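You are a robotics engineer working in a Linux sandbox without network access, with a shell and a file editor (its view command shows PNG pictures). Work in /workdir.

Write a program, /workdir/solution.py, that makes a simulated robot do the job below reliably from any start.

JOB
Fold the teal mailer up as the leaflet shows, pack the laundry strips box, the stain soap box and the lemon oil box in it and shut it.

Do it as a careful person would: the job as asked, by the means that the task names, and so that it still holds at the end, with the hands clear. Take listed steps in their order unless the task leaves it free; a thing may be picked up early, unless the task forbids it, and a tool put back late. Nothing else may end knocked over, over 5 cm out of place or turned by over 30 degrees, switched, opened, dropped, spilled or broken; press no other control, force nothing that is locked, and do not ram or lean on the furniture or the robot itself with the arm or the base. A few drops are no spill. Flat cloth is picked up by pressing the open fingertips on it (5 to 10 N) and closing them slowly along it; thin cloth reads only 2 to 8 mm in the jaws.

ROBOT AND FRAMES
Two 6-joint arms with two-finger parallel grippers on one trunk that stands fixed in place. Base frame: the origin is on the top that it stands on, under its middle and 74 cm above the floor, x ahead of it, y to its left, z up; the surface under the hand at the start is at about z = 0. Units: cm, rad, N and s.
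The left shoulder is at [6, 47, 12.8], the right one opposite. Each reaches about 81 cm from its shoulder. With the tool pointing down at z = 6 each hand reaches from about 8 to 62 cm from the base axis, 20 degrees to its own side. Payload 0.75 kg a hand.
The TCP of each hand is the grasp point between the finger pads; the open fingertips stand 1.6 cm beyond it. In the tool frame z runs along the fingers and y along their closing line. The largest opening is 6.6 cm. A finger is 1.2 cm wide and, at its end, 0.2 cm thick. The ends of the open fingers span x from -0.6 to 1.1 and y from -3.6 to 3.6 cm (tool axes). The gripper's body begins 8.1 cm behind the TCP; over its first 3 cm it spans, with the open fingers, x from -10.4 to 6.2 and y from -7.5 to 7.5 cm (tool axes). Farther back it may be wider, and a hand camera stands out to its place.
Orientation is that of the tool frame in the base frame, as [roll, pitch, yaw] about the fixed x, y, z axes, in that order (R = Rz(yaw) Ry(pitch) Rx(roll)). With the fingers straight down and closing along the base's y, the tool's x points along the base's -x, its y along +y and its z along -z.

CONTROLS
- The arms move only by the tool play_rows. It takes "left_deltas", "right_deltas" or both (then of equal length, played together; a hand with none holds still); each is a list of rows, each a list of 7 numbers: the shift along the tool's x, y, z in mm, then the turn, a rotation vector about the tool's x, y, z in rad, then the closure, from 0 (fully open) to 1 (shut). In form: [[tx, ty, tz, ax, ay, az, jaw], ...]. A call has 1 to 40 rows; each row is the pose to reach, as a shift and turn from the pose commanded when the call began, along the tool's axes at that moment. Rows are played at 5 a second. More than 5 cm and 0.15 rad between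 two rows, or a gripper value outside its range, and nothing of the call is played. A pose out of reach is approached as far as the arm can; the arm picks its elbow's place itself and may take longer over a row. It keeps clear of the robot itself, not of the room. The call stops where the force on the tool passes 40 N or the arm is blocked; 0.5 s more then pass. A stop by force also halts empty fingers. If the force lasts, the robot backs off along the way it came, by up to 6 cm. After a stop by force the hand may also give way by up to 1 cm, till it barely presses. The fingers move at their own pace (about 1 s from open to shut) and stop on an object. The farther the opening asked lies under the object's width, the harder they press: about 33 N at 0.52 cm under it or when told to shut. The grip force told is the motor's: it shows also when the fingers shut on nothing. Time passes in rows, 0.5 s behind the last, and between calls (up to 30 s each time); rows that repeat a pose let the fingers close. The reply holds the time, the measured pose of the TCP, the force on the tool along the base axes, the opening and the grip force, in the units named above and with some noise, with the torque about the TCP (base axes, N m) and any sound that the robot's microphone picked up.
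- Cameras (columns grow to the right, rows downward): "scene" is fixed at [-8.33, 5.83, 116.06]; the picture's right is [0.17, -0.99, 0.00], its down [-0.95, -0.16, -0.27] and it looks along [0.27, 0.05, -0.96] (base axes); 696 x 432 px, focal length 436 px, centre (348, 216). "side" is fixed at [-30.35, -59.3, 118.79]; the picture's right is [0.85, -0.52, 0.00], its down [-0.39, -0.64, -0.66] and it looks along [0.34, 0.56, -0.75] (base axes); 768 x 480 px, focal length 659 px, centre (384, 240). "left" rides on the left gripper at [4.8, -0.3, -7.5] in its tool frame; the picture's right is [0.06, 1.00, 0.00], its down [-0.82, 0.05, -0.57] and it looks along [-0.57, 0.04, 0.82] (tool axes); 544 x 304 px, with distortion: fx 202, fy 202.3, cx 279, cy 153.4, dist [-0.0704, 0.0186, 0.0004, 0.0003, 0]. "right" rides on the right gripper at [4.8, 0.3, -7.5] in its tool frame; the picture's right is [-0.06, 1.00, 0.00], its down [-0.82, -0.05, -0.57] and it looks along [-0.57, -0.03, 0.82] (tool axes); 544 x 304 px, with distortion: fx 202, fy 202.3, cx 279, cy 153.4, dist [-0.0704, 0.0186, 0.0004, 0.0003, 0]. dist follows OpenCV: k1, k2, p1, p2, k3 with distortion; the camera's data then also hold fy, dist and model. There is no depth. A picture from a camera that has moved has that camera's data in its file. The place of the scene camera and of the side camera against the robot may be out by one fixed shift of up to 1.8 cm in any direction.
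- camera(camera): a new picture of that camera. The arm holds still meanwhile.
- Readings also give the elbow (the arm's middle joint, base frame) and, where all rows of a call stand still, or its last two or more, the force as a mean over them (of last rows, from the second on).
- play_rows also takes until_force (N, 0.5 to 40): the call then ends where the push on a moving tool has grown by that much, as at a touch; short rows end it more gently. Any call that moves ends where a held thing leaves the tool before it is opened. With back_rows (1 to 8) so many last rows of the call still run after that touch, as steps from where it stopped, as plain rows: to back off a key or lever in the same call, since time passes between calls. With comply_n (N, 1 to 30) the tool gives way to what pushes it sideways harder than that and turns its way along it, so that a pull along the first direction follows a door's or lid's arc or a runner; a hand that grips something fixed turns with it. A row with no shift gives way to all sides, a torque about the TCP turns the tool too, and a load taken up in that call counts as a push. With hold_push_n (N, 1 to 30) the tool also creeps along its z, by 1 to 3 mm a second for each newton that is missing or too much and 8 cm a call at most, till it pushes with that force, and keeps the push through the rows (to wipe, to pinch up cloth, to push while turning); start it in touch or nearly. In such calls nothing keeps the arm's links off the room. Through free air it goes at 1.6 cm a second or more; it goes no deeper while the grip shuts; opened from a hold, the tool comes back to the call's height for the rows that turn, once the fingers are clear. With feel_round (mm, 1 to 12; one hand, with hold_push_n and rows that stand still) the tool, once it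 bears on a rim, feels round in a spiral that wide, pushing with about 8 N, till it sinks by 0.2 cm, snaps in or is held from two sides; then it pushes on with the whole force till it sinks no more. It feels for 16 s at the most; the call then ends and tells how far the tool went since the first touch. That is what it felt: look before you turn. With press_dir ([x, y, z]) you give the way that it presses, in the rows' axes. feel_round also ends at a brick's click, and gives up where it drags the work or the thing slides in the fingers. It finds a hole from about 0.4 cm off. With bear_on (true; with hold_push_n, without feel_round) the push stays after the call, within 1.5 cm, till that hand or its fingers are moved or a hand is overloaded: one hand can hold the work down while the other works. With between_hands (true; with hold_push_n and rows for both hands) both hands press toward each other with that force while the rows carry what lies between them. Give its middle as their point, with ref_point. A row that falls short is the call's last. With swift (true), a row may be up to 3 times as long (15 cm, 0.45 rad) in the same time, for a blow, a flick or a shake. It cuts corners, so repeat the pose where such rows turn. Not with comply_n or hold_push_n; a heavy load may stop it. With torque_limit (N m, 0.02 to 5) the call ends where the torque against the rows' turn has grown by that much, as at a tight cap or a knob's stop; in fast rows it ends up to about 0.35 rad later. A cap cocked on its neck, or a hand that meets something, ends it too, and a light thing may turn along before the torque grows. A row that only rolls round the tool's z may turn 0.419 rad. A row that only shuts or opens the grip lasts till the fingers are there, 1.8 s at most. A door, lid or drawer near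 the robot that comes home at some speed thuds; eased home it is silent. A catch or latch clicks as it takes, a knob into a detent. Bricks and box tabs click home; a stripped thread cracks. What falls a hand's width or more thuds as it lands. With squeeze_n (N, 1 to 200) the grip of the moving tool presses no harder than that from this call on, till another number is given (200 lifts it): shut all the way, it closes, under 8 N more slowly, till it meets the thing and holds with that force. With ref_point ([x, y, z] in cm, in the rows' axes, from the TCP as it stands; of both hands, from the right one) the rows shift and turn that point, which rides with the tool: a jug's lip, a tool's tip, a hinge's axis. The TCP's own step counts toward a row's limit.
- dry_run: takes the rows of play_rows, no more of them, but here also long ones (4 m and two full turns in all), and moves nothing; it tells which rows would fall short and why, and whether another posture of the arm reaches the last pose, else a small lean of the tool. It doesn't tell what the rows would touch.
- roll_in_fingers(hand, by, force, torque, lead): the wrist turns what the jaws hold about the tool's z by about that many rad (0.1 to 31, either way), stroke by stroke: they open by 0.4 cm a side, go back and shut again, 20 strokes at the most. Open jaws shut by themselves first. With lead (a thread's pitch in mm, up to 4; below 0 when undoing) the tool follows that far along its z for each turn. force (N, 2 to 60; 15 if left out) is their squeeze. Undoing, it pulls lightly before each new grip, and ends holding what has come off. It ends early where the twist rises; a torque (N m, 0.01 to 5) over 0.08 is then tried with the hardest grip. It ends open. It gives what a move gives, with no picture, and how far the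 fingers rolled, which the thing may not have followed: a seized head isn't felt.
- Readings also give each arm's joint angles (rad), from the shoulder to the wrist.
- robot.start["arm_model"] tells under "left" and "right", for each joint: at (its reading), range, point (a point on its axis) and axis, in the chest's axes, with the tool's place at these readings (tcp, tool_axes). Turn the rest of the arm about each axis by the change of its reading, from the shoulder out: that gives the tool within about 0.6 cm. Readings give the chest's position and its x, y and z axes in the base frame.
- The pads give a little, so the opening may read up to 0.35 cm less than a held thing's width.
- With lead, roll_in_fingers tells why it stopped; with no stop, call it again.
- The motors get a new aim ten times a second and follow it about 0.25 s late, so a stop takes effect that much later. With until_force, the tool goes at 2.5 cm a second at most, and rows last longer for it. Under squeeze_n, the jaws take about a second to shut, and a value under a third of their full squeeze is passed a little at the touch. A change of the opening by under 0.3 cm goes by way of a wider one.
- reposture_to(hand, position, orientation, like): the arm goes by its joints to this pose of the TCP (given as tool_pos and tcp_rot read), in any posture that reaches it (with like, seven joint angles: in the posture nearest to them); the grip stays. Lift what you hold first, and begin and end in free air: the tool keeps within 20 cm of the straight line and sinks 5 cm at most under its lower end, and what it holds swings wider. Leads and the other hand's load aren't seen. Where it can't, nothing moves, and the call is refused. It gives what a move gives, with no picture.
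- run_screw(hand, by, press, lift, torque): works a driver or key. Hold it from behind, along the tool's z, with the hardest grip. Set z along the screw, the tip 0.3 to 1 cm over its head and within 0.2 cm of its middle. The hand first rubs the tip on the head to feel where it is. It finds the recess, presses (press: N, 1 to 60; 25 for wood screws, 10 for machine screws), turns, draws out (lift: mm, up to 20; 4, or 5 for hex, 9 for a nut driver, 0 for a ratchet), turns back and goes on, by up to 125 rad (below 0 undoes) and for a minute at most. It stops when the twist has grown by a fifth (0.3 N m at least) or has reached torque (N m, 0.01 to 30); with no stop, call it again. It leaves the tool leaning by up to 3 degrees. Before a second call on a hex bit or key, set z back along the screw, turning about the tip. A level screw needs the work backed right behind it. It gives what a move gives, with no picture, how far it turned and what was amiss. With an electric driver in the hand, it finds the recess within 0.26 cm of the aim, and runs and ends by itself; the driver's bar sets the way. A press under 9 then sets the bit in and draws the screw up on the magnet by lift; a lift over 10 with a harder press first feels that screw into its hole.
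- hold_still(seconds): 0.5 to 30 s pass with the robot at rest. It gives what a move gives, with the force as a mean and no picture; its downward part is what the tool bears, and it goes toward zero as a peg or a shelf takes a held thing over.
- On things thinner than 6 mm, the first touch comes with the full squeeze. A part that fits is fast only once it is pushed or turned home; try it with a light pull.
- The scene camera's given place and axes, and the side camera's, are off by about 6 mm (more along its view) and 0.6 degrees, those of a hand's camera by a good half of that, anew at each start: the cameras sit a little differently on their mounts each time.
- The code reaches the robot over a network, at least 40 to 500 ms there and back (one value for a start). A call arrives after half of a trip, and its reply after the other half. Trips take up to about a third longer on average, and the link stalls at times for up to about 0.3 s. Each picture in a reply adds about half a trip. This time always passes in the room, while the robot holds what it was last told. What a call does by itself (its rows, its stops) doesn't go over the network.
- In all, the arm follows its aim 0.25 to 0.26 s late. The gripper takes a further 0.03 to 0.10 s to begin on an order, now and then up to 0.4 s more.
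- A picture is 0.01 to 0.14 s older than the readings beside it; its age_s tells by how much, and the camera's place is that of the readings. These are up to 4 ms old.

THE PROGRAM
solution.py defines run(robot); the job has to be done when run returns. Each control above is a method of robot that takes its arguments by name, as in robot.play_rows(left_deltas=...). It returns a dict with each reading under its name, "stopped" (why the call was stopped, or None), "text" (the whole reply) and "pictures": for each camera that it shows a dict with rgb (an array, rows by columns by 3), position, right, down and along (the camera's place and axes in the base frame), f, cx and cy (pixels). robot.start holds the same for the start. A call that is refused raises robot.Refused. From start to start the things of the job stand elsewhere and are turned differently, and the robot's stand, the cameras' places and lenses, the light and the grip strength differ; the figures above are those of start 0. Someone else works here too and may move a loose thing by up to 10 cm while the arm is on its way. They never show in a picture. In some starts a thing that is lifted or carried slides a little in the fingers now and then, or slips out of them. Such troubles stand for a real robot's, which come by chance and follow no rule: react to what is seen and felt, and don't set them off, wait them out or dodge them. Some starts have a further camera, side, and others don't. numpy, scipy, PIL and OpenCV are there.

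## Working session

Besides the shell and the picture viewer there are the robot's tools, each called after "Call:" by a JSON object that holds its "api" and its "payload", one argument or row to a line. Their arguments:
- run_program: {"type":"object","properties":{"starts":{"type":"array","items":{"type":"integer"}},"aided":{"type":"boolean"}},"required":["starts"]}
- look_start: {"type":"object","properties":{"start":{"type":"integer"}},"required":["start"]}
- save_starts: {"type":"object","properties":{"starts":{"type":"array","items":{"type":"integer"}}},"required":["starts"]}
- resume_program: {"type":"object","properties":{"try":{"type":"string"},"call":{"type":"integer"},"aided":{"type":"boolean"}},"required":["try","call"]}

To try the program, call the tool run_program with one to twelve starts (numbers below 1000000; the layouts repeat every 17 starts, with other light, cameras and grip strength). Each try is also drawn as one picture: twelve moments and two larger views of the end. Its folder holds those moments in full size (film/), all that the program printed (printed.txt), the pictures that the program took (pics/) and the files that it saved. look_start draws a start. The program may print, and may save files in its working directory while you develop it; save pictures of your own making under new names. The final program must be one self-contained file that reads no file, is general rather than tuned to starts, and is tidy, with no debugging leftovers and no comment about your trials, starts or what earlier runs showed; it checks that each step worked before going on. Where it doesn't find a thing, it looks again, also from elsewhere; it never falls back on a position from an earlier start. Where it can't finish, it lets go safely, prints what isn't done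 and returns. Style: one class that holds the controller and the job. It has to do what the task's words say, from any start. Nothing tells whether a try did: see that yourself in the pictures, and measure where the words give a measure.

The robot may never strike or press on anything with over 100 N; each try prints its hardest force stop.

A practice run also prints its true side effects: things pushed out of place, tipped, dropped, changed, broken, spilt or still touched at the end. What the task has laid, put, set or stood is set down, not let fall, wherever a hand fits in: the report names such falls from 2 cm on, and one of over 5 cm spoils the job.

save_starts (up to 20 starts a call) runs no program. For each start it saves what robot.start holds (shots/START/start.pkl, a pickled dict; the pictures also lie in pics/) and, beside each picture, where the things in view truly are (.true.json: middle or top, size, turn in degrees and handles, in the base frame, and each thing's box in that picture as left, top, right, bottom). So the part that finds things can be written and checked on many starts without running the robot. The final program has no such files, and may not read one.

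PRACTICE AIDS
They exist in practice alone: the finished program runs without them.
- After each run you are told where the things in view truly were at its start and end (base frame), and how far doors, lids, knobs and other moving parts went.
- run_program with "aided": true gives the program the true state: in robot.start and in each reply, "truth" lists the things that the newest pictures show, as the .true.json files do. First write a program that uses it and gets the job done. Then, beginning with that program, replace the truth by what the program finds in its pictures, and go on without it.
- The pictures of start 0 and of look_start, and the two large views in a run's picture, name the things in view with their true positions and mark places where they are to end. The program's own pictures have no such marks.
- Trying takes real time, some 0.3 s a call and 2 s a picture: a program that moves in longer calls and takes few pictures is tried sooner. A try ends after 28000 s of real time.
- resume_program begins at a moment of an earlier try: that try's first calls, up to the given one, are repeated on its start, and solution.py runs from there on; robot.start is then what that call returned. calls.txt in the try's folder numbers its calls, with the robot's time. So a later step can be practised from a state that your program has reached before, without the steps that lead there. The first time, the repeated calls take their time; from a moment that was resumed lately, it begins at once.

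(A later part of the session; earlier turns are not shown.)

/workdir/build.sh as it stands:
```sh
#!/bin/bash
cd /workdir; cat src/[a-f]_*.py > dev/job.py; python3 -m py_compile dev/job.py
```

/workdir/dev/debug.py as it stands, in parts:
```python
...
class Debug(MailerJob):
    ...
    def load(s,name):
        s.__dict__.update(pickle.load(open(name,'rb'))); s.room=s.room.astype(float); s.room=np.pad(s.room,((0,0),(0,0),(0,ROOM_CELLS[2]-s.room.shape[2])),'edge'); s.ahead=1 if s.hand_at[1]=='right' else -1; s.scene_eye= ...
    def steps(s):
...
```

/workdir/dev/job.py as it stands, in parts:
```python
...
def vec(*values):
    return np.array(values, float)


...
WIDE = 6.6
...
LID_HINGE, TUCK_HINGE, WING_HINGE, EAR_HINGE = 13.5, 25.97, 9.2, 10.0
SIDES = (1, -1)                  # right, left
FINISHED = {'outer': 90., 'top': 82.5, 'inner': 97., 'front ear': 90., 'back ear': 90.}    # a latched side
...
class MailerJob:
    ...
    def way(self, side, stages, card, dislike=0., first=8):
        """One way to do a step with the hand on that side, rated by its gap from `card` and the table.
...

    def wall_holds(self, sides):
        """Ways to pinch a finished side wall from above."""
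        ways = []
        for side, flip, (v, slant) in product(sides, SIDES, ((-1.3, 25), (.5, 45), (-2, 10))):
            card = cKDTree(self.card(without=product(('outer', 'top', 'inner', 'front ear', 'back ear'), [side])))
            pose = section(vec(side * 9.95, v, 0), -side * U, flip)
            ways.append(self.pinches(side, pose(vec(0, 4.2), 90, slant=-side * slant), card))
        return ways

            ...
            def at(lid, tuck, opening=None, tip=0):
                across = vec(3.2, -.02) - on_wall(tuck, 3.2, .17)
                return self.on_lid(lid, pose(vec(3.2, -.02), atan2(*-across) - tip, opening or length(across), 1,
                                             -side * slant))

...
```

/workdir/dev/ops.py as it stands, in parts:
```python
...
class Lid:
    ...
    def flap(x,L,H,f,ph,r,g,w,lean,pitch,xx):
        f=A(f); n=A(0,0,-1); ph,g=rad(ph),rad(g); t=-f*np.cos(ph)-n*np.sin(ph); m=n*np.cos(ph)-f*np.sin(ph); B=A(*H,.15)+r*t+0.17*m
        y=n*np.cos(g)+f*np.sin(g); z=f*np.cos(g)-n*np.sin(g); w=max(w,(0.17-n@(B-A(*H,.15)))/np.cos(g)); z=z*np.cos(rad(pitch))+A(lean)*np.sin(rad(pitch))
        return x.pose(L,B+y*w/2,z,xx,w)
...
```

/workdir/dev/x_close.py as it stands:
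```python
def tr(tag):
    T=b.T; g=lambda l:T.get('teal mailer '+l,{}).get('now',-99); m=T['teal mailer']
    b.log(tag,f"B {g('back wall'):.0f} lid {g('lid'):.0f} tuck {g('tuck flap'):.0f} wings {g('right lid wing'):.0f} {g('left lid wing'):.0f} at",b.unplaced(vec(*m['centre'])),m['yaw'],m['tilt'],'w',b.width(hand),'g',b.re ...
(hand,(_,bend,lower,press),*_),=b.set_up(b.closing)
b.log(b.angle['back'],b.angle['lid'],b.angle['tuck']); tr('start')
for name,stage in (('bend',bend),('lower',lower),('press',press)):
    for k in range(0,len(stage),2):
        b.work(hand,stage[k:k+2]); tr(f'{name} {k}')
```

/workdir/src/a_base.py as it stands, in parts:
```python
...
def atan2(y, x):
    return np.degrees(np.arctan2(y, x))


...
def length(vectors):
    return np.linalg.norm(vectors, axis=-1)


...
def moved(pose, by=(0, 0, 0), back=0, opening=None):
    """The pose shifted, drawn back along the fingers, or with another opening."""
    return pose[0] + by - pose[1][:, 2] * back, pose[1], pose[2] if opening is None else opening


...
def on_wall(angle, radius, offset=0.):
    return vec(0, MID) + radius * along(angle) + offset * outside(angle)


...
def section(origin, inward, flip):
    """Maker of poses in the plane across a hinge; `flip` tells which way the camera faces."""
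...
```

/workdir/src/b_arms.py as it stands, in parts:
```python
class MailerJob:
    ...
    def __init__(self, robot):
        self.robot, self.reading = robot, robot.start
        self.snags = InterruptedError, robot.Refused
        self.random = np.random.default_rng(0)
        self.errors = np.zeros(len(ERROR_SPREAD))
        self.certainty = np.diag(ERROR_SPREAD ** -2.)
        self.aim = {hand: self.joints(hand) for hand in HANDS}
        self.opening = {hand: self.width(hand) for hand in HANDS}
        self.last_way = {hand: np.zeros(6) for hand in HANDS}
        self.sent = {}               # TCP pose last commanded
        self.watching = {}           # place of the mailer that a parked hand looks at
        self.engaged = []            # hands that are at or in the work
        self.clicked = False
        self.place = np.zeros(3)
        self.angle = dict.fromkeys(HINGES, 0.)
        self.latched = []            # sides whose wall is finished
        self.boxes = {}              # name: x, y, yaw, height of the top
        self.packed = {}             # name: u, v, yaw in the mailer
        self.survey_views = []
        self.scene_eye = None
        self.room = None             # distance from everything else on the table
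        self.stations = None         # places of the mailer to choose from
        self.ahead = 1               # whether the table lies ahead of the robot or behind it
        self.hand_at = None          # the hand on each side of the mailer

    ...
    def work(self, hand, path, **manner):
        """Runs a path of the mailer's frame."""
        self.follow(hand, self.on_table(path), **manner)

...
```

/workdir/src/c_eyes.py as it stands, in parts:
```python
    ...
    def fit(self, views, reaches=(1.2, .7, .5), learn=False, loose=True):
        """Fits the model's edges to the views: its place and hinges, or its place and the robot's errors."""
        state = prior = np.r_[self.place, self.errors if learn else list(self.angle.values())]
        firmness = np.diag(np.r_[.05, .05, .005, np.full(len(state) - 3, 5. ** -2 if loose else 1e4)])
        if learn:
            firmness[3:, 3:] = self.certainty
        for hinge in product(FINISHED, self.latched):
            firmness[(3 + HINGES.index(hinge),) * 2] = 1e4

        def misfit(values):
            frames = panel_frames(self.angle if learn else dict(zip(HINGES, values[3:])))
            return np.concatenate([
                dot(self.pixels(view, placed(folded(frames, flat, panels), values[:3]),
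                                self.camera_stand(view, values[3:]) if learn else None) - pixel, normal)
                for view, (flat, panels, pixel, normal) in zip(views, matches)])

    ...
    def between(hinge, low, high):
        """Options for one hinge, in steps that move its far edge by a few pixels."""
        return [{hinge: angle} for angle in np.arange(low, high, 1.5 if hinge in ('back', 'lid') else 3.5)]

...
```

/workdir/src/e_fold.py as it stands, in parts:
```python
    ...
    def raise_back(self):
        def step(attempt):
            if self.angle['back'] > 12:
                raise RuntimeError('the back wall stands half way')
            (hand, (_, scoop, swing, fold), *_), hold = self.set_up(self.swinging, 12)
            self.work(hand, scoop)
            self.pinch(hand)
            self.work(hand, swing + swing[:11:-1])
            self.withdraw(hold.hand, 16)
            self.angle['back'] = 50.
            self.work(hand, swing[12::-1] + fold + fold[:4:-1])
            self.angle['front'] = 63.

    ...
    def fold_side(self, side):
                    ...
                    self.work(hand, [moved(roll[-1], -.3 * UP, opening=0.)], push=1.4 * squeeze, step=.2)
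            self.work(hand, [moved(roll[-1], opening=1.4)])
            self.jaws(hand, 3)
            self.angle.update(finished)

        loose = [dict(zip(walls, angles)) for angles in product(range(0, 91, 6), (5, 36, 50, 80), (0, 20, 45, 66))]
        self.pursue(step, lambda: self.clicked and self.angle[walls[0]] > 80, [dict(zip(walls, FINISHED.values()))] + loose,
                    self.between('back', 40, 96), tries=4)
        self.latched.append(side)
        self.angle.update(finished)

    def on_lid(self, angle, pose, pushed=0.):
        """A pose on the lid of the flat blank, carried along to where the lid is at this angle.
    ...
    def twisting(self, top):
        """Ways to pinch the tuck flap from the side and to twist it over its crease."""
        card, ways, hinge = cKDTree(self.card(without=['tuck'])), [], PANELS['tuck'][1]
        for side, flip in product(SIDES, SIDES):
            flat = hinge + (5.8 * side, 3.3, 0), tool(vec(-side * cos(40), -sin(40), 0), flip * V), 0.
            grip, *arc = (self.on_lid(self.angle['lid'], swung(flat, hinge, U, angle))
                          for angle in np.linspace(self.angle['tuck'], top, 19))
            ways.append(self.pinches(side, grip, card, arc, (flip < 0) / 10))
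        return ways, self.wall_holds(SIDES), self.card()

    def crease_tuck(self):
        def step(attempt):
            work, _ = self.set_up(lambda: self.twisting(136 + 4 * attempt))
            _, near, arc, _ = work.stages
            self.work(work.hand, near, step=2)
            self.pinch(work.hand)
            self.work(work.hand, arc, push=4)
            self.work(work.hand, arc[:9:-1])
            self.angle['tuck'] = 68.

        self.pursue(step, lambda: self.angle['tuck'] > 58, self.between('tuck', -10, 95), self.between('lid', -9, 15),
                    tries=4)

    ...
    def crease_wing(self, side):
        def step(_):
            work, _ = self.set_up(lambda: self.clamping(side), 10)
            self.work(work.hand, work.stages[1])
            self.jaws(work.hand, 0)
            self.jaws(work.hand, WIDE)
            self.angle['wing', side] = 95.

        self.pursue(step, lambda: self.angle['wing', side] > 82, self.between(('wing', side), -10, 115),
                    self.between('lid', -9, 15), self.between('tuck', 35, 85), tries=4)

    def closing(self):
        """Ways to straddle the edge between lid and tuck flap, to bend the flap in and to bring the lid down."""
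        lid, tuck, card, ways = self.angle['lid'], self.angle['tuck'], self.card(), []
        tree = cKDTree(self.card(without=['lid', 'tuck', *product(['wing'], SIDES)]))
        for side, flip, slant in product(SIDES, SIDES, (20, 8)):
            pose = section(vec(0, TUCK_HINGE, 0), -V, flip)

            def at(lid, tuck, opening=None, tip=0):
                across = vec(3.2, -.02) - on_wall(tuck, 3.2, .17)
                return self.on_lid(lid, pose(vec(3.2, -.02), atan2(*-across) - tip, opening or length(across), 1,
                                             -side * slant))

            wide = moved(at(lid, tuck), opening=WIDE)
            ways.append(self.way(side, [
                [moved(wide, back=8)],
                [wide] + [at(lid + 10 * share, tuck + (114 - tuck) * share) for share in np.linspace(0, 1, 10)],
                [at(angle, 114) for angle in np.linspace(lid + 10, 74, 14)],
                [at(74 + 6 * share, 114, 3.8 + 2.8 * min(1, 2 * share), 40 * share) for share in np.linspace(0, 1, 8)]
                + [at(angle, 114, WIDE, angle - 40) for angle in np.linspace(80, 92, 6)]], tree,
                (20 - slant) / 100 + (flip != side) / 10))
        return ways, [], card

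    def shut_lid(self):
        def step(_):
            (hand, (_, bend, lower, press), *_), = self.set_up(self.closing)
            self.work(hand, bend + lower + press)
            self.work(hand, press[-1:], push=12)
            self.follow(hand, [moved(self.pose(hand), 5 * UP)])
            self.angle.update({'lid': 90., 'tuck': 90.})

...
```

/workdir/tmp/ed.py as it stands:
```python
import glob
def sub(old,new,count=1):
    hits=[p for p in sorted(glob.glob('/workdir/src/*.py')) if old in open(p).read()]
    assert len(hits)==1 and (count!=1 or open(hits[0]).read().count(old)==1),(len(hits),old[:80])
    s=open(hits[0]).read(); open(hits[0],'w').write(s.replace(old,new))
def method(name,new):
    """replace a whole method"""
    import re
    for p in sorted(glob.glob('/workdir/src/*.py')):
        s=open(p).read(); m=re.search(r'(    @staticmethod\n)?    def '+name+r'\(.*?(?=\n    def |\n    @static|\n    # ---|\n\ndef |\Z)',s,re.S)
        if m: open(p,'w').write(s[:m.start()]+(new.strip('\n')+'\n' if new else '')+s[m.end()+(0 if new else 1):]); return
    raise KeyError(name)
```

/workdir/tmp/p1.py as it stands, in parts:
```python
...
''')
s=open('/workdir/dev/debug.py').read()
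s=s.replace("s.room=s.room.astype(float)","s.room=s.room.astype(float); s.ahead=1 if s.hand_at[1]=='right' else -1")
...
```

```bash
cd /workdir; cat > tmp/p.py <<'EOF'
from ed import *
sub("""        self.latched = []            # sides whose wall is finished
""","""        self.known = {'lid': 0.}     # hinge angles that need no measuring
        self.latched = []            # sides whose wall is finished
""")
sub("""        state = prior = np.r_[self.place, self.errors if learn else list(self.angle.values())]
""","""        self.angle.update(self.known)
        state = prior = np.r_[self.place, self.errors if learn else list(self.angle.values())]
""")
sub("""        for hinge in product(FINISHED, self.latched):
            firmness""","""        for hinge in () if learn else self.known:
            firmness""")
sub("""            self.angle['back'] = 50.
""","""            self.angle['back'], self.known['lid'] = 50., 2.
""")
sub("""        self.latched.append(side)
        self.angle.update(finished)
""","""        self.latched.append(side)
        self.known.update(finished)
        self.angle.update(finished)
""")
sub("""    def wall_holds(self, sides):
        \"\"\"Ways to pinch a finished side wall from above.\"\"\"
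        ways = []
        for side, flip, (v, slant) in product(sides, SIDES, ((-1.3, 25), (.5, 45), (-2, 10))):
            card = cKDTree(self.card(without=product(('outer', 'top', 'inner', 'front ear', 'back ear'), [side])))
""","""    def wall_holds(self, sides, coming=({},)):
        \"\"\"Ways to pinch a finished side wall from above, clear of the card at the `coming` hinge angles.\"\"\"
        ways = []
        for side, flip, (v, slant) in product(sides, SIDES, ((-1.3, 25), (.5, 45), (-2, 10))):
            card = cKDTree(np.concatenate([self.card(angles, product(FINISHED, [side])) for angles in coming]))
""")
sub("""        return ways, self.wall_holds(SIDES), self.card()
""","""        return ways, self.wall_holds(SIDES, [{'tuck': angle} for angle in np.linspace(0, top, 10)]), self.card()
""")
sub("""self.between('tuck', -10, 95), self.between('lid', -9, 15),
                    tries=4)""","""self.between('tuck', -10, 95), self.between('back', 82, 93),
                    tries=4)""")
sub("""self.between('lid', -9, 15), self.between('tuck', 35, 85), tries=4)""","""self.between('back', 82, 93), self.between('tuck', 35, 85), tries=4)""")
sub("""    def closing(self):""","""    def closing(self, top=136):""")
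sub("""(114 - tuck)""","""(top - tuck)""")
sub("""[at(angle, 114) for angle in np.linspace(lid + 10, 74, 14)],
                [at(74 + 6 * share, 114, 3.8 + 2.8 * min(1, 2 * share), 40 * share) for share in np.linspace(0, 1, 8)]
                + [at(angle, 114, WIDE, angle - 40) for angle in np.linspace(80, 92, 6)]], tree,""",
"""[at(angle, top) for angle in np.linspace(lid + 10, 70, 14)]
                + [at(70 + 4 * share, top + (114 - top) * share) for share in (.5, 1)],
                [at(74 + 6 * share, 114, 3.8 + 2.8 * min(1, 2 * share), 40 * share) for share in np.linspace(0, 1, 8)]
                + [at(angle, 114, WIDE, angle - 40) for angle in np.linspace(80, 92, 6)]], tree,""")
sub("""            self.work(hand, bend + lower + press)
""","""            self.known.pop('lid', None)
            self.work(hand, bend + lower + press)
""")
EOF
cd tmp && python p.py && cd .. && ./build.sh
python - <<'EOF'
import re
s=open('/workdir/dev/debug.py').read()
s=s.replace("s.ahead=1 if s.hand_at[1]=='right' else -1;","s.ahead=1 if s.hand_at[1]=='right' else -1; s.known=s.known if len(s.known)>1 else {'lid':2.*(s.angle['back']>20),**{(k,sd):a for k,a in FINISHED.items() for sd in s.latched}};")
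open('/workdir/dev/debug.py','w').write(s)
s=open('/workdir/dev/x_close.py').read()
s=s.replace("range(0,len(stage),2)","range(0,len(stage),3)").replace("k+2","k+3")
open('/workdir/dev/x_close.py','w').write(s)
EOF
cat dev/sham.py
```

```text
"""kinematics-only run of the job: no pictures, every step takes"""
import sys; sys.path.insert(0,'/workdir/dev')
from debug import *
class Robot:
    class Refused(Exception): pass
    def __init__(s,i):
        s.start=pickle.load(open(f'/workdir/shots/{i}/start.pkl','rb')); s.truth=json.load(open(f'/workdir/shots/{i}/pics/000_scene.true.json'))['things']
        s.l={k:v for k,v in s.start.items() if k!='pictures'}; s.l['truth']=s.truth; s.p={}; s.held=.2; s.low=99
    def camera(s,camera): return dict(pictures=s.start['pictures'],truth=s.truth)
    def set(s,h,p,R,like):
        s.p[h]=p,R; q,sl=inverse(h,(p+1.6*R[:,2])[None],R[None]); like=np.degrees(np.delete(like,2))*JOINT_SIGN[h]; k=np.argmin(length(q[:,0]-like))
        if sl[k,0]<-3 or abs(q[k,0]-like).max()>35: s.job.log('  !! slack',h,sl[k,0].round(),q[k,0].round(),like.round())
        s.l[h+'_joint angles']=np.insert(np.radians(q[k,0]*JOINT_SIGN[h]),2,0)
    def reposture_to(s,hand,position,orientation,like): s.set(hand,vec(*position),Rotation.from_euler('xyz',orientation).as_matrix(),like); return dict(s.l)
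    def play_rows(s,squeeze_n=None,**k):
        for h in HANDS:
            if h+'_deltas' in k:
                p,R=s.p[h]; D=np.array(k[h+'_deltas']); d=np.diff(np.r_[np.zeros((1,7)),D],axis=0)
                if length(d[:,:3]).max()>50 or length(d[:,3:6]).max()>.15 and (Rotation.from_rotvec(D[1:,3:6])*Rotation.from_rotvec(D[:-1,3:6]).inv()).magnitude().max(initial=length(D[0,3:6]))>.15: s.job.log('  !! rows too long')
                for r in D: s.set(h,p+R@r[:3]/10,R@Rotation.from_rotvec(r[3:6]).as_matrix(),s.l[h+'_joint angles'])
                s.l[h+'_grip_width']=max(6.6*(1-r[6]),s.held if squeeze_n==20 or s.l[h+'_grip_width']==s.held else .2); s.l[h+'_grip_width']=6.25 if squeeze_n==15 else s.l[h+'_grip_width']; s.l[h+'_gripper_force']=16; s.l['heard']='click' if squeeze_n==8 else None
        return dict(s.l)
class Sham(Debug):
    def track(s,views,unsure=()): s.n+=0
    def shoot(s,camera):
        if s.room is None: return super().shoot(camera)
        s.n+=1; return dict(camera=camera)
    def fit(s,views,*a,learn=False,**k): return (999,.1) if learn else MailerJob.fit(s,views,*a,**k)
    def locate(s,*a):
        if s.room is None: return super().locate(*a)
    def note_bare_table(s,views):
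        if s.room is None: super().note_bare_table(views)
    def map_room(s,trusted=True):
        if s.room is None:
            super().map_room(False); cells=ROOM_CORNER+CELL*np.stack(np.indices(ROOM_CELLS),-1); sg=1 if s.place[1]>0 else -1
            solid=((6+sg*(cells[...,0]-6)<-8)|(6+sg*(cells[...,0]-6)>64))&(cells[...,2]<3)
            for t in s.robot.truth:
                if 'mailer' not in t['name']: solid|=(abs((cells-t['centre'])@turn(UP,t['yaw']))[...,:2]<vec(*t['size'][:2])/2+.6).all(-1)&(cells[...,2]<t['foot_top_z'][1]+1)
            solid|=length(cells[...,:2])<3.5
            for x,y,r in FEET: solid|=(length(cells[...,:2]-(x,y))<r)&(cells[...,2]<7)
            s.room=CELL*(ndimage.distance_transform_edt(~solid)-ndimage.distance_transform_edt(solid)+solid-.5)
    def find_box(s,name,views,centre,span,step,floors):
        if floors[0]==2*MID: return vec(*centre[:2],s.place[2]+90,2),1
        t=s.T[name+' box']; s.robot.held=t['size'][1]-.15; return vec(*t['centre'][:2],t['yaw'],t['foot_top_z'][1]),1
if __name__=='__main__':
    i=int(sys.argv[1]); os.makedirs(f'/workdir/tmp/sham{i}',exist_ok=True); os.chdir(f'/workdir/tmp/sham{i}')
    r=Robot(i); b=r.job=Sham(r)
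    if len(sys.argv)>2:
        b.load(sys.argv[2]); CFG['first']=int(sys.argv[2][-6:-4])
        for h in HANDS: b.reposture(h,b.aim[h])
    try: b.run()
    except Exception: b.log(traceback.format_exc()[-1200:])
    b.log(f'cpu {time.process_time()-b.t0:.0f}')
```

Call:
{"api": "resume_program", "payload": {
  "try": "068_start5",
  "call": 697,
  "aided": true
}}

```text
start 5: the program ran to its end; ended at 1140 s after 44 calls; force stops 0; side effects: sample box lid is still touched; picture: runs/071_start5/film.png
truly, at the start (base frame, cm): teal mailer middle [9.7, 28.1, 0.2], turned -90.0 degrees; laundry strips box middle [15.1, -15.4, 1.7], turned 72.0 degrees; teal mailer inside top [10.1, 28.1, 0.3], turned -90.0 degrees; stain soap box middle [23.7, -18.2, 1.8], turned 72.0 degrees; lemon oil box middle [31.8, -20.7, 1.8], turned 72.0 degrees; teal mailer tuck flap middle [38.9, 28.3, 0.2], turned to -0.0 degrees (shut 90.0, open 0.0); teal mailer lid middle [29.4, 28.2, 0.2], turned to -0.0 degrees (shut 90.0, open 0.0); teal mailer right lid wing middle [29.6, 16.3, 0.2], turned to 0.0 degrees (shut 90.0, open 0.0); small black board middle [23.5, -18.1, 0.5], turned 72.0 degrees; teal mailer back wall middle [19.7, 28.2, 0.2], turned to -0.0 degrees (shut 90.0, open 0.0); teal mailer left lid wing middle [29.4, 40.1, 0.2], turned to 0.0 degrees (shut 90.0, open 0.0); teal mailer right back ear middle [19.6, 15.3, 0.2], turned to 0.0 degrees (shut 90.0, open 0.0); teal mailer left back ear middle [19.5, 41.0, 0.2], turned to 0.0 degrees (shut 90.0, open 0.0); teal mailer right inner wall middle [9.8, 6.5, 0.2], turned to 0.0 degrees (shut 90.0, open 0.0); teal mailer right wall top middle [9.8, 10.3, 0.2], turned to 0.0 degrees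 (shut 90.0, open 0.0); teal mailer right outer wall middle [9.8, 14.2, 0.2], turned to 0.0 degrees (shut 90.0, open 0.0)
truly, at the end (base frame, cm): teal mailer middle [45.6, 6.4, 0.2], turned -45.0 degrees; laundry strips box middle [49.9, 3.0, 1.1], turned -136.0 degrees; teal mailer inside top [45.9, 6.7, 0.3], turned -45.0 degrees; stain soap box middle [41.7, 11.0, 1.1], turned -137.0 degrees; lemon oil box middle [45.9, 7.0, 1.2], turned -135.0 degrees; teal mailer tuck flap middle [40.0, 1.0, 6.3], turned to 62.3 degrees (shut 90.0, open 0.0); teal mailer front wall middle [40.9, 1.8, 3.7], turned to 86.4 degrees (shut 90.0, open 0.0); teal mailer lid middle [45.7, 6.6, 8.1], turned to 82.2 degrees (shut 90.0, open 0.0); teal mailer left lid wing middle [39.2, 12.6, 5.5], turned to 96.7 degrees (shut 90.0, open 0.0); teal mailer right front ear middle [50.0, -3.3, 3.7], turned to 89.6 degrees (shut 90.0, open 0.0); teal mailer left wall top middle [38.6, 13.6, 7.3], turned to 78.0 degrees (shut 90.0, open 0.0); teal mailer right lid wing middle [51.7, -0.1, 5.5], turned to 96.0 degrees (shut 90.0, open 0.0); teal mailer right wall top middle [52.6, -0.7, 7.3], turned to 82.5 degrees (shut 90.0, open 0.0); teal mailer right inner wall middle [52.4, -0.4, 3.8], turned to 96.9 degrees (shut 90.0, open 0.0); teal mailer left outer wall middle [38.3, 13.8, 3.7], turned to 89.7 degrees (shut 90.0, open 0.0); teal mailer right outer wall middle [52.9, -0.9, 3.7], turned to 89.6 degrees (shut 90.0, open 0.0)
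truly, parts that move: teal mailer tuck flap turns from 90 (shut) to 0 (open) degrees: -0 at the start, -0 to 114.7 on the way, 62.3 at the end; teal mailer lid turns from 90 (shut) to 0 (open) degrees: -0 at the start, -0 to 82.2 on the way, 82.2 at the end; teal mailer right lid wing turns from 90 (shut) to 0 (open) degrees: 0 at the start, 0 to 96.1 on the way, 96 at the end; teal mailer back wall turns from 90 (shut) to 0 (open) degrees: -0 at the start, -0 to 89.2 on the way, 89.2 at the end; teal mailer left lid wing turns from 90 (shut) to 0 (open) degrees: 0 at the start, 0 to 96.7 on the way, 96.7 at the end; teal mailer right back ear turns from 90 (shut) to 0 (open) degrees: 0 at the start, 0 to 0 on the way, 0 at the end; teal mailer left back ear turns from 90 (shut) to 0 (open) degrees: 0 at the start, 0 to 0 on the way, 0 at the end; teal mailer right inner wall turns from 90 (shut) to 0 (open) degrees: 0 at the start, 0 to 96.9 on the way, 96.9 at the end
```

```bash
cd /workdir; cat runs/071*/log.txt | cut -c1-200
```

```text
700 look 43.9,4.9,-75 off -0.1,0.1,0 
700   plan [ 43.5   5.  -45. ] c1.0 left#6/8 m2.8 r1.9
705  glance 43.9,5.0,-75 off -0.1,0.0,0 
708    hold l [-9.95  0.5   4.2 ] [ 0.    0.71 -0.71] w 0.84 F [-2.  2.  1.]
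718 look 43.3,4.7,-45 off -0.0,-0.0,0 
718    slid [ 43.86   4.91 -75.47] -> [ 43.35   4.71 -45.  ]
718   plan stay c1.0 left#6/8 m2.9 r1.9
724  glance 43.3,4.8,-45 off -0.0,-0.1,0 
724 89.46986132285211 1.9999636408282528 48.52551092985461
724 start B 89 lid 1 tuck 51 wings 96 96 at [ 0.05 -0.06  0.2 ] -45.0 0 w 6.58 g 0.1
725 bend 0 B 89 lid 4 tuck 62 wings 96 96 at [0.12 0.01 0.2 ] -45.0 0 w 5.64 g 0.6
726 bend 3 B 89 lid 9 tuck 86 wings 96 96 at [0.12 0.01 0.2 ] -45.0 0 w 4.85 g 1.1
727 bend 6 B 89 lid 12 tuck 104 wings 96 96 at [0.12 0.01 0.2 ] -45.0 0 w 3.8 g 2.4
728 bend 9 B 89 lid 14 tuck 115 wings 96 96 at [ 0.05 -0.06  0.2 ] -45.0 0 w 2.82 g 7.0
729 lower 0 B 89 lid 21 tuck 115 wings 96 96 at [ 0.05 -0.06  0.2 ] -45.0 0 w 2.75 g 2.6
730 lower 3 B 89 lid 40 tuck 114 wings 96 96 at [0.04 0.93 0.1 ] -45.0 0 w 2.87 g 5.0
731 lower 6 B 89 lid 54 tuck 113 wings 96 96 at [-0.1   1.63  0.2 ] -45.0 0 w 2.87 g 4.0
732 lower 9 B 89 lid 64 tuck 100 wings 96 96 at [0.04 1.92 0.2 ] -44.0 0 w 2.75 g 2.3
733   STOP play_rows stopped in row 1 (left hand): the held thing left the tool; the commanded pose is now the measured one []
735 lower 12 B 89 lid 76 tuck 73 wings 96 96 at [-0.1   2.91  0.2 ] -46.0 0 w 3.32 g 0.7
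736 lower 15 B 89 lid 78 tuck 67 wings 96 96 at [-0.1   2.91  0.2 ] -46.0 0 w 3.82 g 0.9
737 press 0 B 89 lid 79 tuck 66 wings 96 96 at [-0.1   2.91  0.2 ] -46.0 0 w 5.36 g 0.5
738 press 3 B 89 lid 82 tuck 65 wings 96 96 at [-0.1   2.91  0.2 ] -46.0 0 w 6.56 g 0.8
739 press 6 B 89 lid 82 tuck 64 wings 96 96 at [-0.1   2.91  0.2 ] -46.0 0 w 6.56 g 0.2
740 press 9 B 89 lid 82 tuck 63 wings 96 96 at [0.25 2.84 0.2 ] -45.0 0 w 6.61 g 1.2
741 press 12 B 89 lid 82 tuck 62 wings 96 97 at [0.46 2.77 0.2 ] -45.0 0 w 6.62 g 1.8
741 cpu 4
```

```bash
cd /workdir; cat > tmp/p.py <<'EOF'
from ed import *
method('closing','''
    def closing(self, top=122):
        """Ways to straddle the edge between lid and tuck flap, to bend the flap in and to bring the lid down.

        The fingers bear far from the edge, so that the flap's spring doesn't push the mailer away.
        """
        lid, tuck, card, ways = self.angle['lid'], self.angle['tuck'], self.card(), []
        tree = cKDTree(self.card(without=['lid', 'tuck', *product(['wing'], SIDES)]))
        for side, flip, slant in product(SIDES, SIDES, (20, 8)):
            pose = section(vec(0, TUCK_HINGE, 0), -V, flip)

            def at(lid, tuck, share=0):
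                """The hand tips over on the lid until, at a share of 1, it is off the flap."""
                on_lid = vec(np.interp(tuck, (50, 90, 120), (2, 3.9, 6.3)), -.02)
                across = on_lid - on_wall(tuck, 4.3, .17)
                return self.on_lid(lid, pose(on_lid, (1 - share) * atan2(*-across) - share * 88,
                                             min(WIDE, length(across) + 3 * share), 1, -side * slant))

            wide = moved(at(lid, tuck), opening=WIDE)
            ways.append(self.way(side, [
                [moved(wide, back=8)],
                [wide] + [at(lid + 10 * share, tuck + (top - tuck) * share) for share in np.linspace(0, 1, 10)],
                [at(angle, top) for angle in np.linspace(lid + 10, 67, 14)],
                [at(67 + 7 * share, top, share) for share in np.linspace(0, 1, 8)]
                + [at(angle, top, 1) for angle in np.linspace(74, 92, 6)]], tree,
                (20 - slant) / 100 + (flip != side) / 10))
        return ways, [], card
''')
EOF
cd tmp && python p.py && cd .. && ./build.sh
```

```text
(no output)
```

Call:
{"api": "resume_program", "payload": {
  "try": "068_start5",
  "call": 697,
  "aided": true
}}

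```text
start 5: the program ran to its end; ended at 1135 s after 42 calls; force stops 0; side effects: sample box lid is still touched; picture: runs/072_start5/film.png
truly, at the start (base frame, cm): teal mailer middle [9.7, 28.1, 0.2], turned -90.0 degrees; laundry strips box middle [15.1, -15.4, 1.7], turned 72.0 degrees; teal mailer inside top [10.1, 28.1, 0.3], turned -90.0 degrees; stain soap box middle [23.7, -18.2, 1.8], turned 72.0 degrees; lemon oil box middle [31.8, -20.7, 1.8], turned 72.0 degrees; teal mailer tuck flap middle [38.9, 28.3, 0.2], turned to -0.0 degrees (shut 90.0, open 0.0); teal mailer lid middle [29.4, 28.2, 0.2], turned to -0.0 degrees (shut 90.0, open 0.0); teal mailer right lid wing middle [29.6, 16.3, 0.2], turned to 0.0 degrees (shut 90.0, open 0.0); small black board middle [23.5, -18.1, 0.5], turned 72.0 degrees; teal mailer back wall middle [19.7, 28.2, 0.2], turned to -0.0 degrees (shut 90.0, open 0.0); teal mailer left lid wing middle [29.4, 40.1, 0.2], turned to 0.0 degrees (shut 90.0, open 0.0); teal mailer right back ear middle [19.6, 15.3, 0.2], turned to 0.0 degrees (shut 90.0, open 0.0); teal mailer left back ear middle [19.5, 41.0, 0.2], turned to 0.0 degrees (shut 90.0, open 0.0); teal mailer right inner wall middle [9.8, 6.5, 0.2], turned to 0.0 degrees (shut 90.0, open 0.0); teal mailer right wall top middle [9.8, 10.3, 0.2], turned to 0.0 degrees (shut 90.0, open 0.0); teal mailer right outer wall middle [9.8, 14.2, 0.2], turned to 0.0 degrees (shut 90.0, open 0.0)
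truly, at the end (base frame, cm): teal mailer middle [43.7, 4.9, 0.2], turned -46.0 degrees; teal mailer inside top [44.0, 5.2, 0.3], turned -46.0 degrees; stain soap box middle [40.0, 9.5, 1.2], turned -137.0 degrees; lemon oil box middle [44.0, 5.5, 1.2], turned -135.0 degrees; teal mailer lid middle [43.9, 5.1, 7.0], turned to 92.9 degrees (shut 90.0, open 0.0); teal mailer tuck flap middle [39.4, 0.7, 3.6], turned to 86.6 degrees (shut 90.0, open 0.0); teal mailer front wall middle [39.0, 0.3, 3.7], turned to 86.6 degrees (shut 90.0, open 0.0); teal mailer left lid wing middle [37.7, 11.5, 4.4], turned to 96.1 degrees (shut 90.0, open 0.0); teal mailer left wall top middle [36.7, 12.1, 7.3], turned to 78.3 degrees (shut 90.0, open 0.0); teal mailer left inner wall middle [37.0, 11.8, 3.9], turned to 101.0 degrees (shut 90.0, open 0.0); teal mailer right lid wing middle [50.2, -1.2, 4.4], turned to 96.1 degrees (shut 90.0, open 0.0); teal mailer back wall middle [48.3, 9.5, 3.7], turned to 89.3 degrees (shut 90.0, open 0.0); teal mailer right wall top middle [50.7, -2.2, 7.3], turned to 82.5 degrees (shut 90.0, open 0.0); teal mailer left outer wall middle [36.5, 12.3, 3.7], turned to 89.7 degrees (shut 90.0, open 0.0); teal mailer right inner wall middle [50.5, -1.9, 3.8], turned to 96.8 degrees (shut 90.0, open 0.0); teal mailer right outer wall middle [51.0, -2.4, 3.7], turned to 89.6 degrees (shut 90.0, open 0.0)
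truly, parts that move: teal mailer tuck flap turns from 90 (shut) to 0 (open) degrees: -0 at the start, -0 to 114.7 on the way, 86.6 at the end; teal mailer lid turns from 90 (shut) to 0 (open) degrees: -0 at the start, -0 to 92.9 on the way, 92.9 at the end; teal mailer right lid wing turns from 90 (shut) to 0 (open) degrees: 0 at the start, 0 to 96.1 on the way, 96.1 at the end; teal mailer back wall turns from 90 (shut) to 0 (open) degrees: -0 at the start, -0 to 89.3 on the way, 89.3 at the end; teal mailer left lid wing turns from 90 (shut) to 0 (open) degrees: 0 at the start, 0 to 96.5 on the way, 96.1 at the end; teal mailer right back ear turns from 90 (shut) to 0 (open) degrees: 0 at the start, 0 to 0 on the way, 0 at the end; teal mailer left back ear turns from 90 (shut) to 0 (open) degrees: 0 at the start, 0 to 0 on the way, 0 at the end; teal mailer right inner wall turns from 90 (shut) to 0 (open) degrees: 0 at the start, 0 to 96.8 on the way, 96.8 at the end
```

```bash
cd /workdir; cat runs/072*/log.txt | cut -c1-200
```

```text
700 look 43.9,4.9,-75 off -0.1,0.1,0 
700   plan [ 43.5   5.  -45. ] c1.0 left#6/8 m3.1 r1.7
705  glance 43.9,5.0,-75 off -0.1,0.0,0 
708    hold l [-9.95  0.5   4.2 ] [ 0.    0.71 -0.71] w 0.84 F [-1.  1.  3.]
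718 look 43.2,4.5,-45 off 0.1,-0.0,0 
718    slid [ 43.86   4.91 -75.48] -> [ 43.24   4.51 -45.05]
718   plan stay c1.0 left#6/8 m3.1 r1.7
725  glance 43.2,4.6,-45 off 0.1,-0.1,0 
725 89.52830698657196 1.9999778659324041 49.13960745736415
725 start B 89 lid 1 tuck 51 wings 96 96 at [ 0.12 -0.    0.2 ] -45.0 0 w 6.62 g 0.1
726 bend 0 B 89 lid 4 tuck 63 wings 96 96 at [ 0.12 -0.    0.2 ] -45.0 0 w 6.11 g 0.5
727 bend 3 B 89 lid 8 tuck 81 wings 96 96 at [ 0.12 -0.    0.2 ] -45.0 0 w 6.1 g 0.6
728 bend 6 B 89 lid 12 tuck 103 wings 96 96 at [ 0.12 -0.    0.2 ] -45.0 0 w 6.11 g 1.0
729 bend 9 B 89 lid 14 tuck 115 wings 96 96 at [ 0.12 -0.    0.2 ] -45.0 0 w 5.81 g 3.8
730 lower 0 B 89 lid 21 tuck 115 wings 96 96 at [ 0.12 -0.    0.2 ] -45.0 0 w 5.75 g 1.8
731 lower 3 B 89 lid 33 tuck 115 wings 96 96 at [ 0.12 -0.    0.2 ] -45.0 0 w 5.75 g 2.2
732 lower 6 B 89 lid 46 tuck 115 wings 96 96 at [ 0.12 -0.    0.2 ] -45.0 0 w 5.86 g 4.5
733 lower 9 B 89 lid 59 tuck 115 wings 96 96 at [ 0.12 -0.    0.2 ] -45.0 0 w 5.85 g 5.2
734 lower 12 B 89 lid 69 tuck 115 wings 96 96 at [-0.03  0.14  0.2 ] -46.0 0 w 5.77 g 3.3
735 press 0 B 89 lid 69 tuck 100 wings 96 96 at [0.04 0.64 0.2 ] -46.0 0 w 6.4 g 1.3
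736 press 3 B 89 lid 70 tuck 100 wings 96 96 at [0.04 0.64 0.2 ] -46.0 0 w 6.35 g 0.4
737 press 6 B 89 lid 71 tuck 99 wings 96 96 at [0.04 0.64 0.2 ] -46.0 0 w 6.35 g 0.1
738 press 9 B 89 lid 87 tuck 92 wings 96 96 at [0.04 0.64 0.2 ] -46.0 0 w 6.62 g 0.1
739 press 12 B 89 lid 93 tuck 87 wings 96 96 at [0.11 0.57 0.2 ] -46.0 0 w 6.62 g 0.1
739 cpu 4
```

```bash
cd /workdir; for s in 1 5; do echo "#### $s"; sed -n '1,/== 13/p' runs/068_start$s/log.txt | grep -vE "hold|glance.*[0-9] $|slid" | cut -c1-170; done
```

```text
#### 1
0 == 0 find the blank and pull it into the open  cpu 0
15   tight transit right -1.7
19   tight transit right -1.2
28 calib 1274 0.25 10.0,-22.4,88 off -0.0,-0.2,-1 
28   plan [-24.  -12.5 135. ] c1.0 right#4/8 m1.9 r1.2
47 look -18.8,-13.4,84 off 0.2,0.3,-1 
47   plan [-24.  -12.5 135. ] c1.0 right#4/8 m1.9 r1.2
63 look -22.2,-12.8,91 off 0.2,0.3,-1 
63   plan stay c0.6 right#6/8 m1.9 r0.9
68 look -22.2,-12.8,91 off 0.2,0.3,-1 
68   plan stay c0.6 right#6/8 m1.9 r0.9
97 calib 1976 0.35 -22.3,-12.8,91 off 0.3,0.3,-1 
100 look -22.3,-12.9,91 off 0.3,0.4,-1 
100 == 1 lift the front wall off the table  cpu 14
100   plan stay c1.0 right#5/8 m1.9 r1.0
139 Starting the step afresh: the front wall was not pinched
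146 look -22.4,-12.8,90 off 0.3,0.4,-0 
146   plan stay c1.0 right#7/8 m1.8 r1.5
165 look -22.8,-12.7,90 off 0.3,0.4,-1 F=16/18
165 == 2 raise the back wall  cpu 17
165   plan [-19.  -17.5  75. ] c0.4 right#18/24 m2.5 r0.4 left#92/120 m1.2 r0.8
184 look -20.9,-17.2,76 off 0.1,0.5,-1 F=24/24
184   plan [-19.  -17.5  75. ] c0.4 right#18/24 m2.2 r0.4 left#90/120 m1.2 r0.8
201 look -20.2,-17.5,76 off 0.2,0.4,-0 
201   plan stay c0.3 right#13/24 m2.1 r0.4 left#94/120 m1.2 r0.3
232 look -20.0,-17.7,76 off 0.1,0.4,-0 F=63/62 B=44/44
232 == 3 raise the front wall  cpu 33
232   plan [-19. -10.  90.] c1.0 right#4/8 m3.0 r1.0 left#28/120 m1.4 r1.4
253 look -18.8,-10.2,90 off 0.3,0.4,-1 
253   plan stay c1.0 right#4/8 m2.9 r1.0 left#28/120 m1.4 r1.4
278 look -19.2,-10.0,89 off 0.3,0.4,-0 F=88/88 eRF=-38/-37 eLF=-36/-37
278 == 4 fold in the right back ear  cpu 40
278   plan stay c1.0 left#0/2 m1.8 r1.1 right#0/6 m3.7 r1.9
304 look -19.5,-10.0,90 off 0.3,0.4,-1 eRB=86/83
304 == 5 fold in the right front ear  cpu 43
304   plan [-24. -10. 120.] c1.0 left#0/2 m1.4 r1.3 right#0/6 m3.7 r1.6
322 look -24.2,-9.9,120 off 0.3,0.5,-1 
322   plan stay c1.0 left#0/2 m1.4 r1.3 right#0/6 m3.7 r1.6
348 look -24.3,-9.8,120 off 0.3,0.5,-1 eRF=89/86
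348 == 6 fold in the left back ear  cpu 47
348   plan [-29.   5. 105.] c1.0 right#0/2 m1.8 r1.0 left#0/6 m3.7 r2.6
366 look -29.0,4.9,105 off 0.6,0.6,-0 
366   plan stay c1.0 right#0/2 m1.8 r1.0 left#3/6 m3.7 r2.6
392 look -29.2,5.1,104 off 0.5,0.5,-1 eLB=83/82
392 == 7 fold in the left front ear  cpu 51
392   plan [-29.    2.5  90. ] c1.0 right#0/2 m1.4 r1.0 left#0/6 m3.7 r1.7
409 look -29.3,2.3,90 off 0.5,0.6,-1 
409   plan stay c1.0 right#0/2 m1.4 r1.0 left#0/6 m3.7 r1.7
437 look -29.5,2.2,90 off 0.6,0.6,-1 eRF=82/80 eLF=90/87
437 == 8 fold the right side wall  cpu 55
437   plan [-29.   -7.5  90. ] c0.8 left#0/1 m0.8 r0.8 right#0/4 m1.0 r1.0
455 look -29.2,-7.3,89 off 0.4,0.5,-0 
455   plan stay c0.8 left#0/1 m0.8 r0.8 right#0/4 m1.0 r1.0
468  glance -29.3,-7.3,91 off 0.4,0.5,-1 B=80/80 eLB=81/89
477   heard click, click
494 look -29.1,-7.3,92 off 0.5,0.7,-1 B=87/87 Ro=89/90 Rt=76/81 Ri=44/99 eRF=90/90 eRB=90/90 eLB=84/82
494 == 9 fold the left side wall  cpu 61
494   plan [-29.    7.5  90. ] c0.9 right#0/1 m0.9 r0.9 left#5/6 m2.3 r2.3
515 look -28.8,7.4,90 off 0.7,0.6,-1 
515   plan stay c0.9 right#0/1 m0.9 r0.9 left#0/6 m1.9 r1.9
536   heard click, click
551 look -29.3,7.1,90 off 1.2,0.7,-0 B=93/86 Lid=-6/1 Lo=88/90 Lt=75/83 Li=65/96 eLB=90/90
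551 == 10 pack the laundry strips box  cpu 68
554   plan stay c0.8 left#1/4 m0.8 r0.8
556   box laundry strips left [  5.    29.32 169.     2.5 ] 0.79 off [   0.8     0.08 -180.      0.  ]
565  glance -28.9,7.3,91 off 0.8,0.5,-1 Lid=-5/1
573   box laundry strips left [-29.4   12.33   1.     1.9 ] 0.79 off [ 0.6   0.67  0.   -0.  ]
578 look -29.3,7.2,91 off 1.2,0.7,-1 B=93/86 Lid=-6/1
578 == 11 pack the stain soap box  cpu 70
581   plan stay c1.0 left#0/4 m1.3 r1.3
583   box stain soap left [  3.36  20.28 169.     2.6 ] 0.89 off [   0.64    0.22 -180.      0.  ]
594  glance -28.9,7.4,92 off 0.8,0.5,-2 B=93/86 Lid=-9/1
601  glance -28.9,7.4,91 off 0.8,0.5,-1 B=95/86 Lid=-12/1
602   box stain soap left [-29.22   2.1    2.     2.  ] 0.52 off [ 0.52  0.6  -1.    0.  ]
608 look -29.0,7.4,92 off 0.9,0.5,-2 Lid=-7/1
608 == 12 pack the lemon oil box  cpu 72
611   plan stay c1.0 left#0/4 m1.8 r1.7
617   box lemon oil left [  1.76  12.   169.5    2.6 ] 0.86 off [   0.54    0.2  -180.5     0.  ]
627  glance -28.9,7.4,91 off 0.8,0.5,-1 B=94/86 Lid=-10/1
634  glance -28.9,7.4,91 off 0.8,0.5,-1 B=96/86 Lid=-13/1 Tk=6/0
635   box lemon oil left [-29.14   7.17   0.     2.  ] 0.98 off [0.54 0.53 1.   0.  ]
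640 look -29.0,7.4,92 off 0.9,0.5,-2 B=93/86 Lid=-8/1
640 == 13 fold the tuck flap  cpu 74
#### 5
0 == 0 find the blank and pull it into the open  cpu 0
21 calib 1394 0.23 9.6,28.0,-89 off 0.1,0.1,-1 
21   plan [  23.5   20.  -105. ] c1.0 left#4/8 m1.9 r1.8
37 look 22.8,19.2,-102 off 0.1,-0.0,-1 
37   plan stay c1.0 left#7/8 m1.9 r1.1
42 look 22.8,19.2,-102 off 0.1,-0.0,-1 
42   plan stay c1.0 left#7/8 m1.9 r1.1
47   tight transit left -2.4
70 calib 1947 0.28 22.8,19.2,-103 off 0.1,0.0,-0 
73 look 22.8,19.2,-103 off 0.1,0.0,-0 
73 == 1 lift the front wall off the table  cpu 11
73   plan stay c1.0 left#6/8 m1.9 r1.1
92 look 22.6,19.3,-103 off 0.2,0.1,-0 
92   plan stay c1.0 left#5/8 m1.8 r1.0
111 look 22.7,19.3,-103 off 0.2,0.1,-0 F=20/21
111 == 2 raise the back wall  cpu 14
111   plan stay c1.0 left#12/24 m2.4 r1.2 right#88/120 m1.2 r1.2
142 look 22.6,19.2,-102 off 0.1,0.1,0 F=63/62 B=46/46
142 == 3 raise the front wall  cpu 20
142   plan [ 31.   17.5 -90. ] c1.0 left#5/8 m3.2 r1.1 right#62/120 m1.2 r1.2
160 look 30.9,17.4,-90 off 0.1,0.1,-0 
160   plan stay c1.0 left#5/8 m3.2 r1.1 right#62/120 m1.2 r1.2
185 look 31.2,17.2,-91 off 0.1,0.1,0 F=89/89 eRF=-39/-39 eLF=-39/-39
185 == 4 fold in the right back ear  cpu 26
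185   plan stay c1.0 right#0/2 m1.9 r1.2 left#0/6 m3.7 r1.2
211 look 31.6,17.2,-91 off 0.1,0.1,-0 B=40/39 eRB=83/82
211 == 5 fold in the right front ear  cpu 29
211   plan stay c0.6 right#0/2 m1.4 r0.8 left#0/6 m3.7 r0.6
237 look 31.8,17.1,-91 off 0.1,0.0,-0 eRF=89/87
237 == 6 fold in the left back ear  cpu 31
237   plan [ 43.5   0.  -75. ] c0.9 left#0/2 m1.8 r0.9 right#3/6 m3.7 r1.6
256 look 43.7,0.0,-74 off 0.1,0.1,-1 
256   plan stay c0.9 left#0/2 m1.9 r0.9 right#0/6 m3.7 r1.6
282 look 43.8,-0.0,-75 off 0.1,0.1,0 eLB=88/84
282 == 7 fold in the left front ear  cpu 35
282   plan stay c0.7 left#0/2 m1.4 r1.4 right#0/6 m3.7 r1.6
308 look 43.9,0.0,-76 off 0.1,0.2,-0 Tk=-9 eLF=87/86
308 == 8 fold the right side wall  cpu 38
308   plan [ 41.   0. -60.] c0.9 right#0/1 m0.9 r0.9 left#0/4 m1.0 r1.0
325 look 41.0,-0.0,-60 off 0.1,0.0,-1 Tk=-6/0
325   plan stay c0.9 right#0/1 m0.9 r0.9 left#0/4 m1.0 r1.0
338  glance 40.7,0.2,-60 off 0.2,-0.1,0 B=81/79
347   heard click, click
363 look 40.2,0.4,-62 off 0.0,-0.1,-0 Ro=89/90 Rt=78/81 Ri=66/98 eRB=90/90
363 == 9 fold the left side wall  cpu 45
363   plan [ 43.5   0.  -90. ] c0.9 left#0/1 m0.9 r0.9 right#3/6 m1.7 r1.7
381 look 43.1,-0.0,-90 off -0.0,0.1,-0 
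381   plan stay c0.9 left#0/1 m0.9 r0.9 right#0/6 m1.7 r1.7
399   STOP play_rows stopped in row 38 (left hand): the held thing left the tool; the commanded pose is now the measured one []
407   heard click, click
422 look 43.1,-0.0,-89 off -0.1,0.2,0 Lo=87/90 Lt=75/80 Li=44/99
422 == 10 pack the laundry strips box  cpu 52
425   plan stay c1.0 right#1/4 m1.1 r1.1
427   box laundry strips right [ 15.   -15.32  72.5    2.5 ] 0.89 off [ 0.1  -0.08 -0.5   0.  ]
443   box laundry strips right [43.44 -4.79  1.    1.9 ] 0.84 off [   0.16   -0.11 -180.     -0.  ]
448 look 43.0,0.1,-89 off -0.0,0.0,0 
448 == 11 pack the stain soap box  cpu 54
451   plan [ 43.5   0.  -75. ] c1.0 right#1/4 m1.1 r1.1
468 look 43.4,-0.2,-75 off 0.0,0.2,-0 
468   plan stay c1.0 right#1/4 m1.0 r1.0
469   tight transit right -0.3
472   box stain soap right [ -9.68 -36.92  90.     2.6 ] 0.40 off [ 33.38  18.72 -18.     0.  ]
478   box stain soap right [ 23.6  -18.12  72.5    2.6 ] 0.95 off [ 0.1  -0.08 -0.5   0.  ]
494   box stain soap right [42.47  5.25 14.5   2.  ] 0.74 off [   0.03   -0.05 -179.5     0.  ]
499 look 43.4,-0.1,-75 off -0.0,0.1,-0 
499 == 12 pack the lemon oil box  cpu 59
502   plan stay c1.0 right#1/4 m1.6 r1.6
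505   box lemon oil right [ 31.72 -20.64  72.5    2.6 ] 0.97 off [ 0.08 -0.06 -0.5   0.  ]
521   box lemon oil right [43.85  0.44 15.5   2.  ] 0.93 off [   0.15   -0.04 -180.5     0.  ]
526 look 43.5,-0.1,-75 off 0.0,0.1,-0 
526 == 13 fold the tuck flap  cpu 60
```

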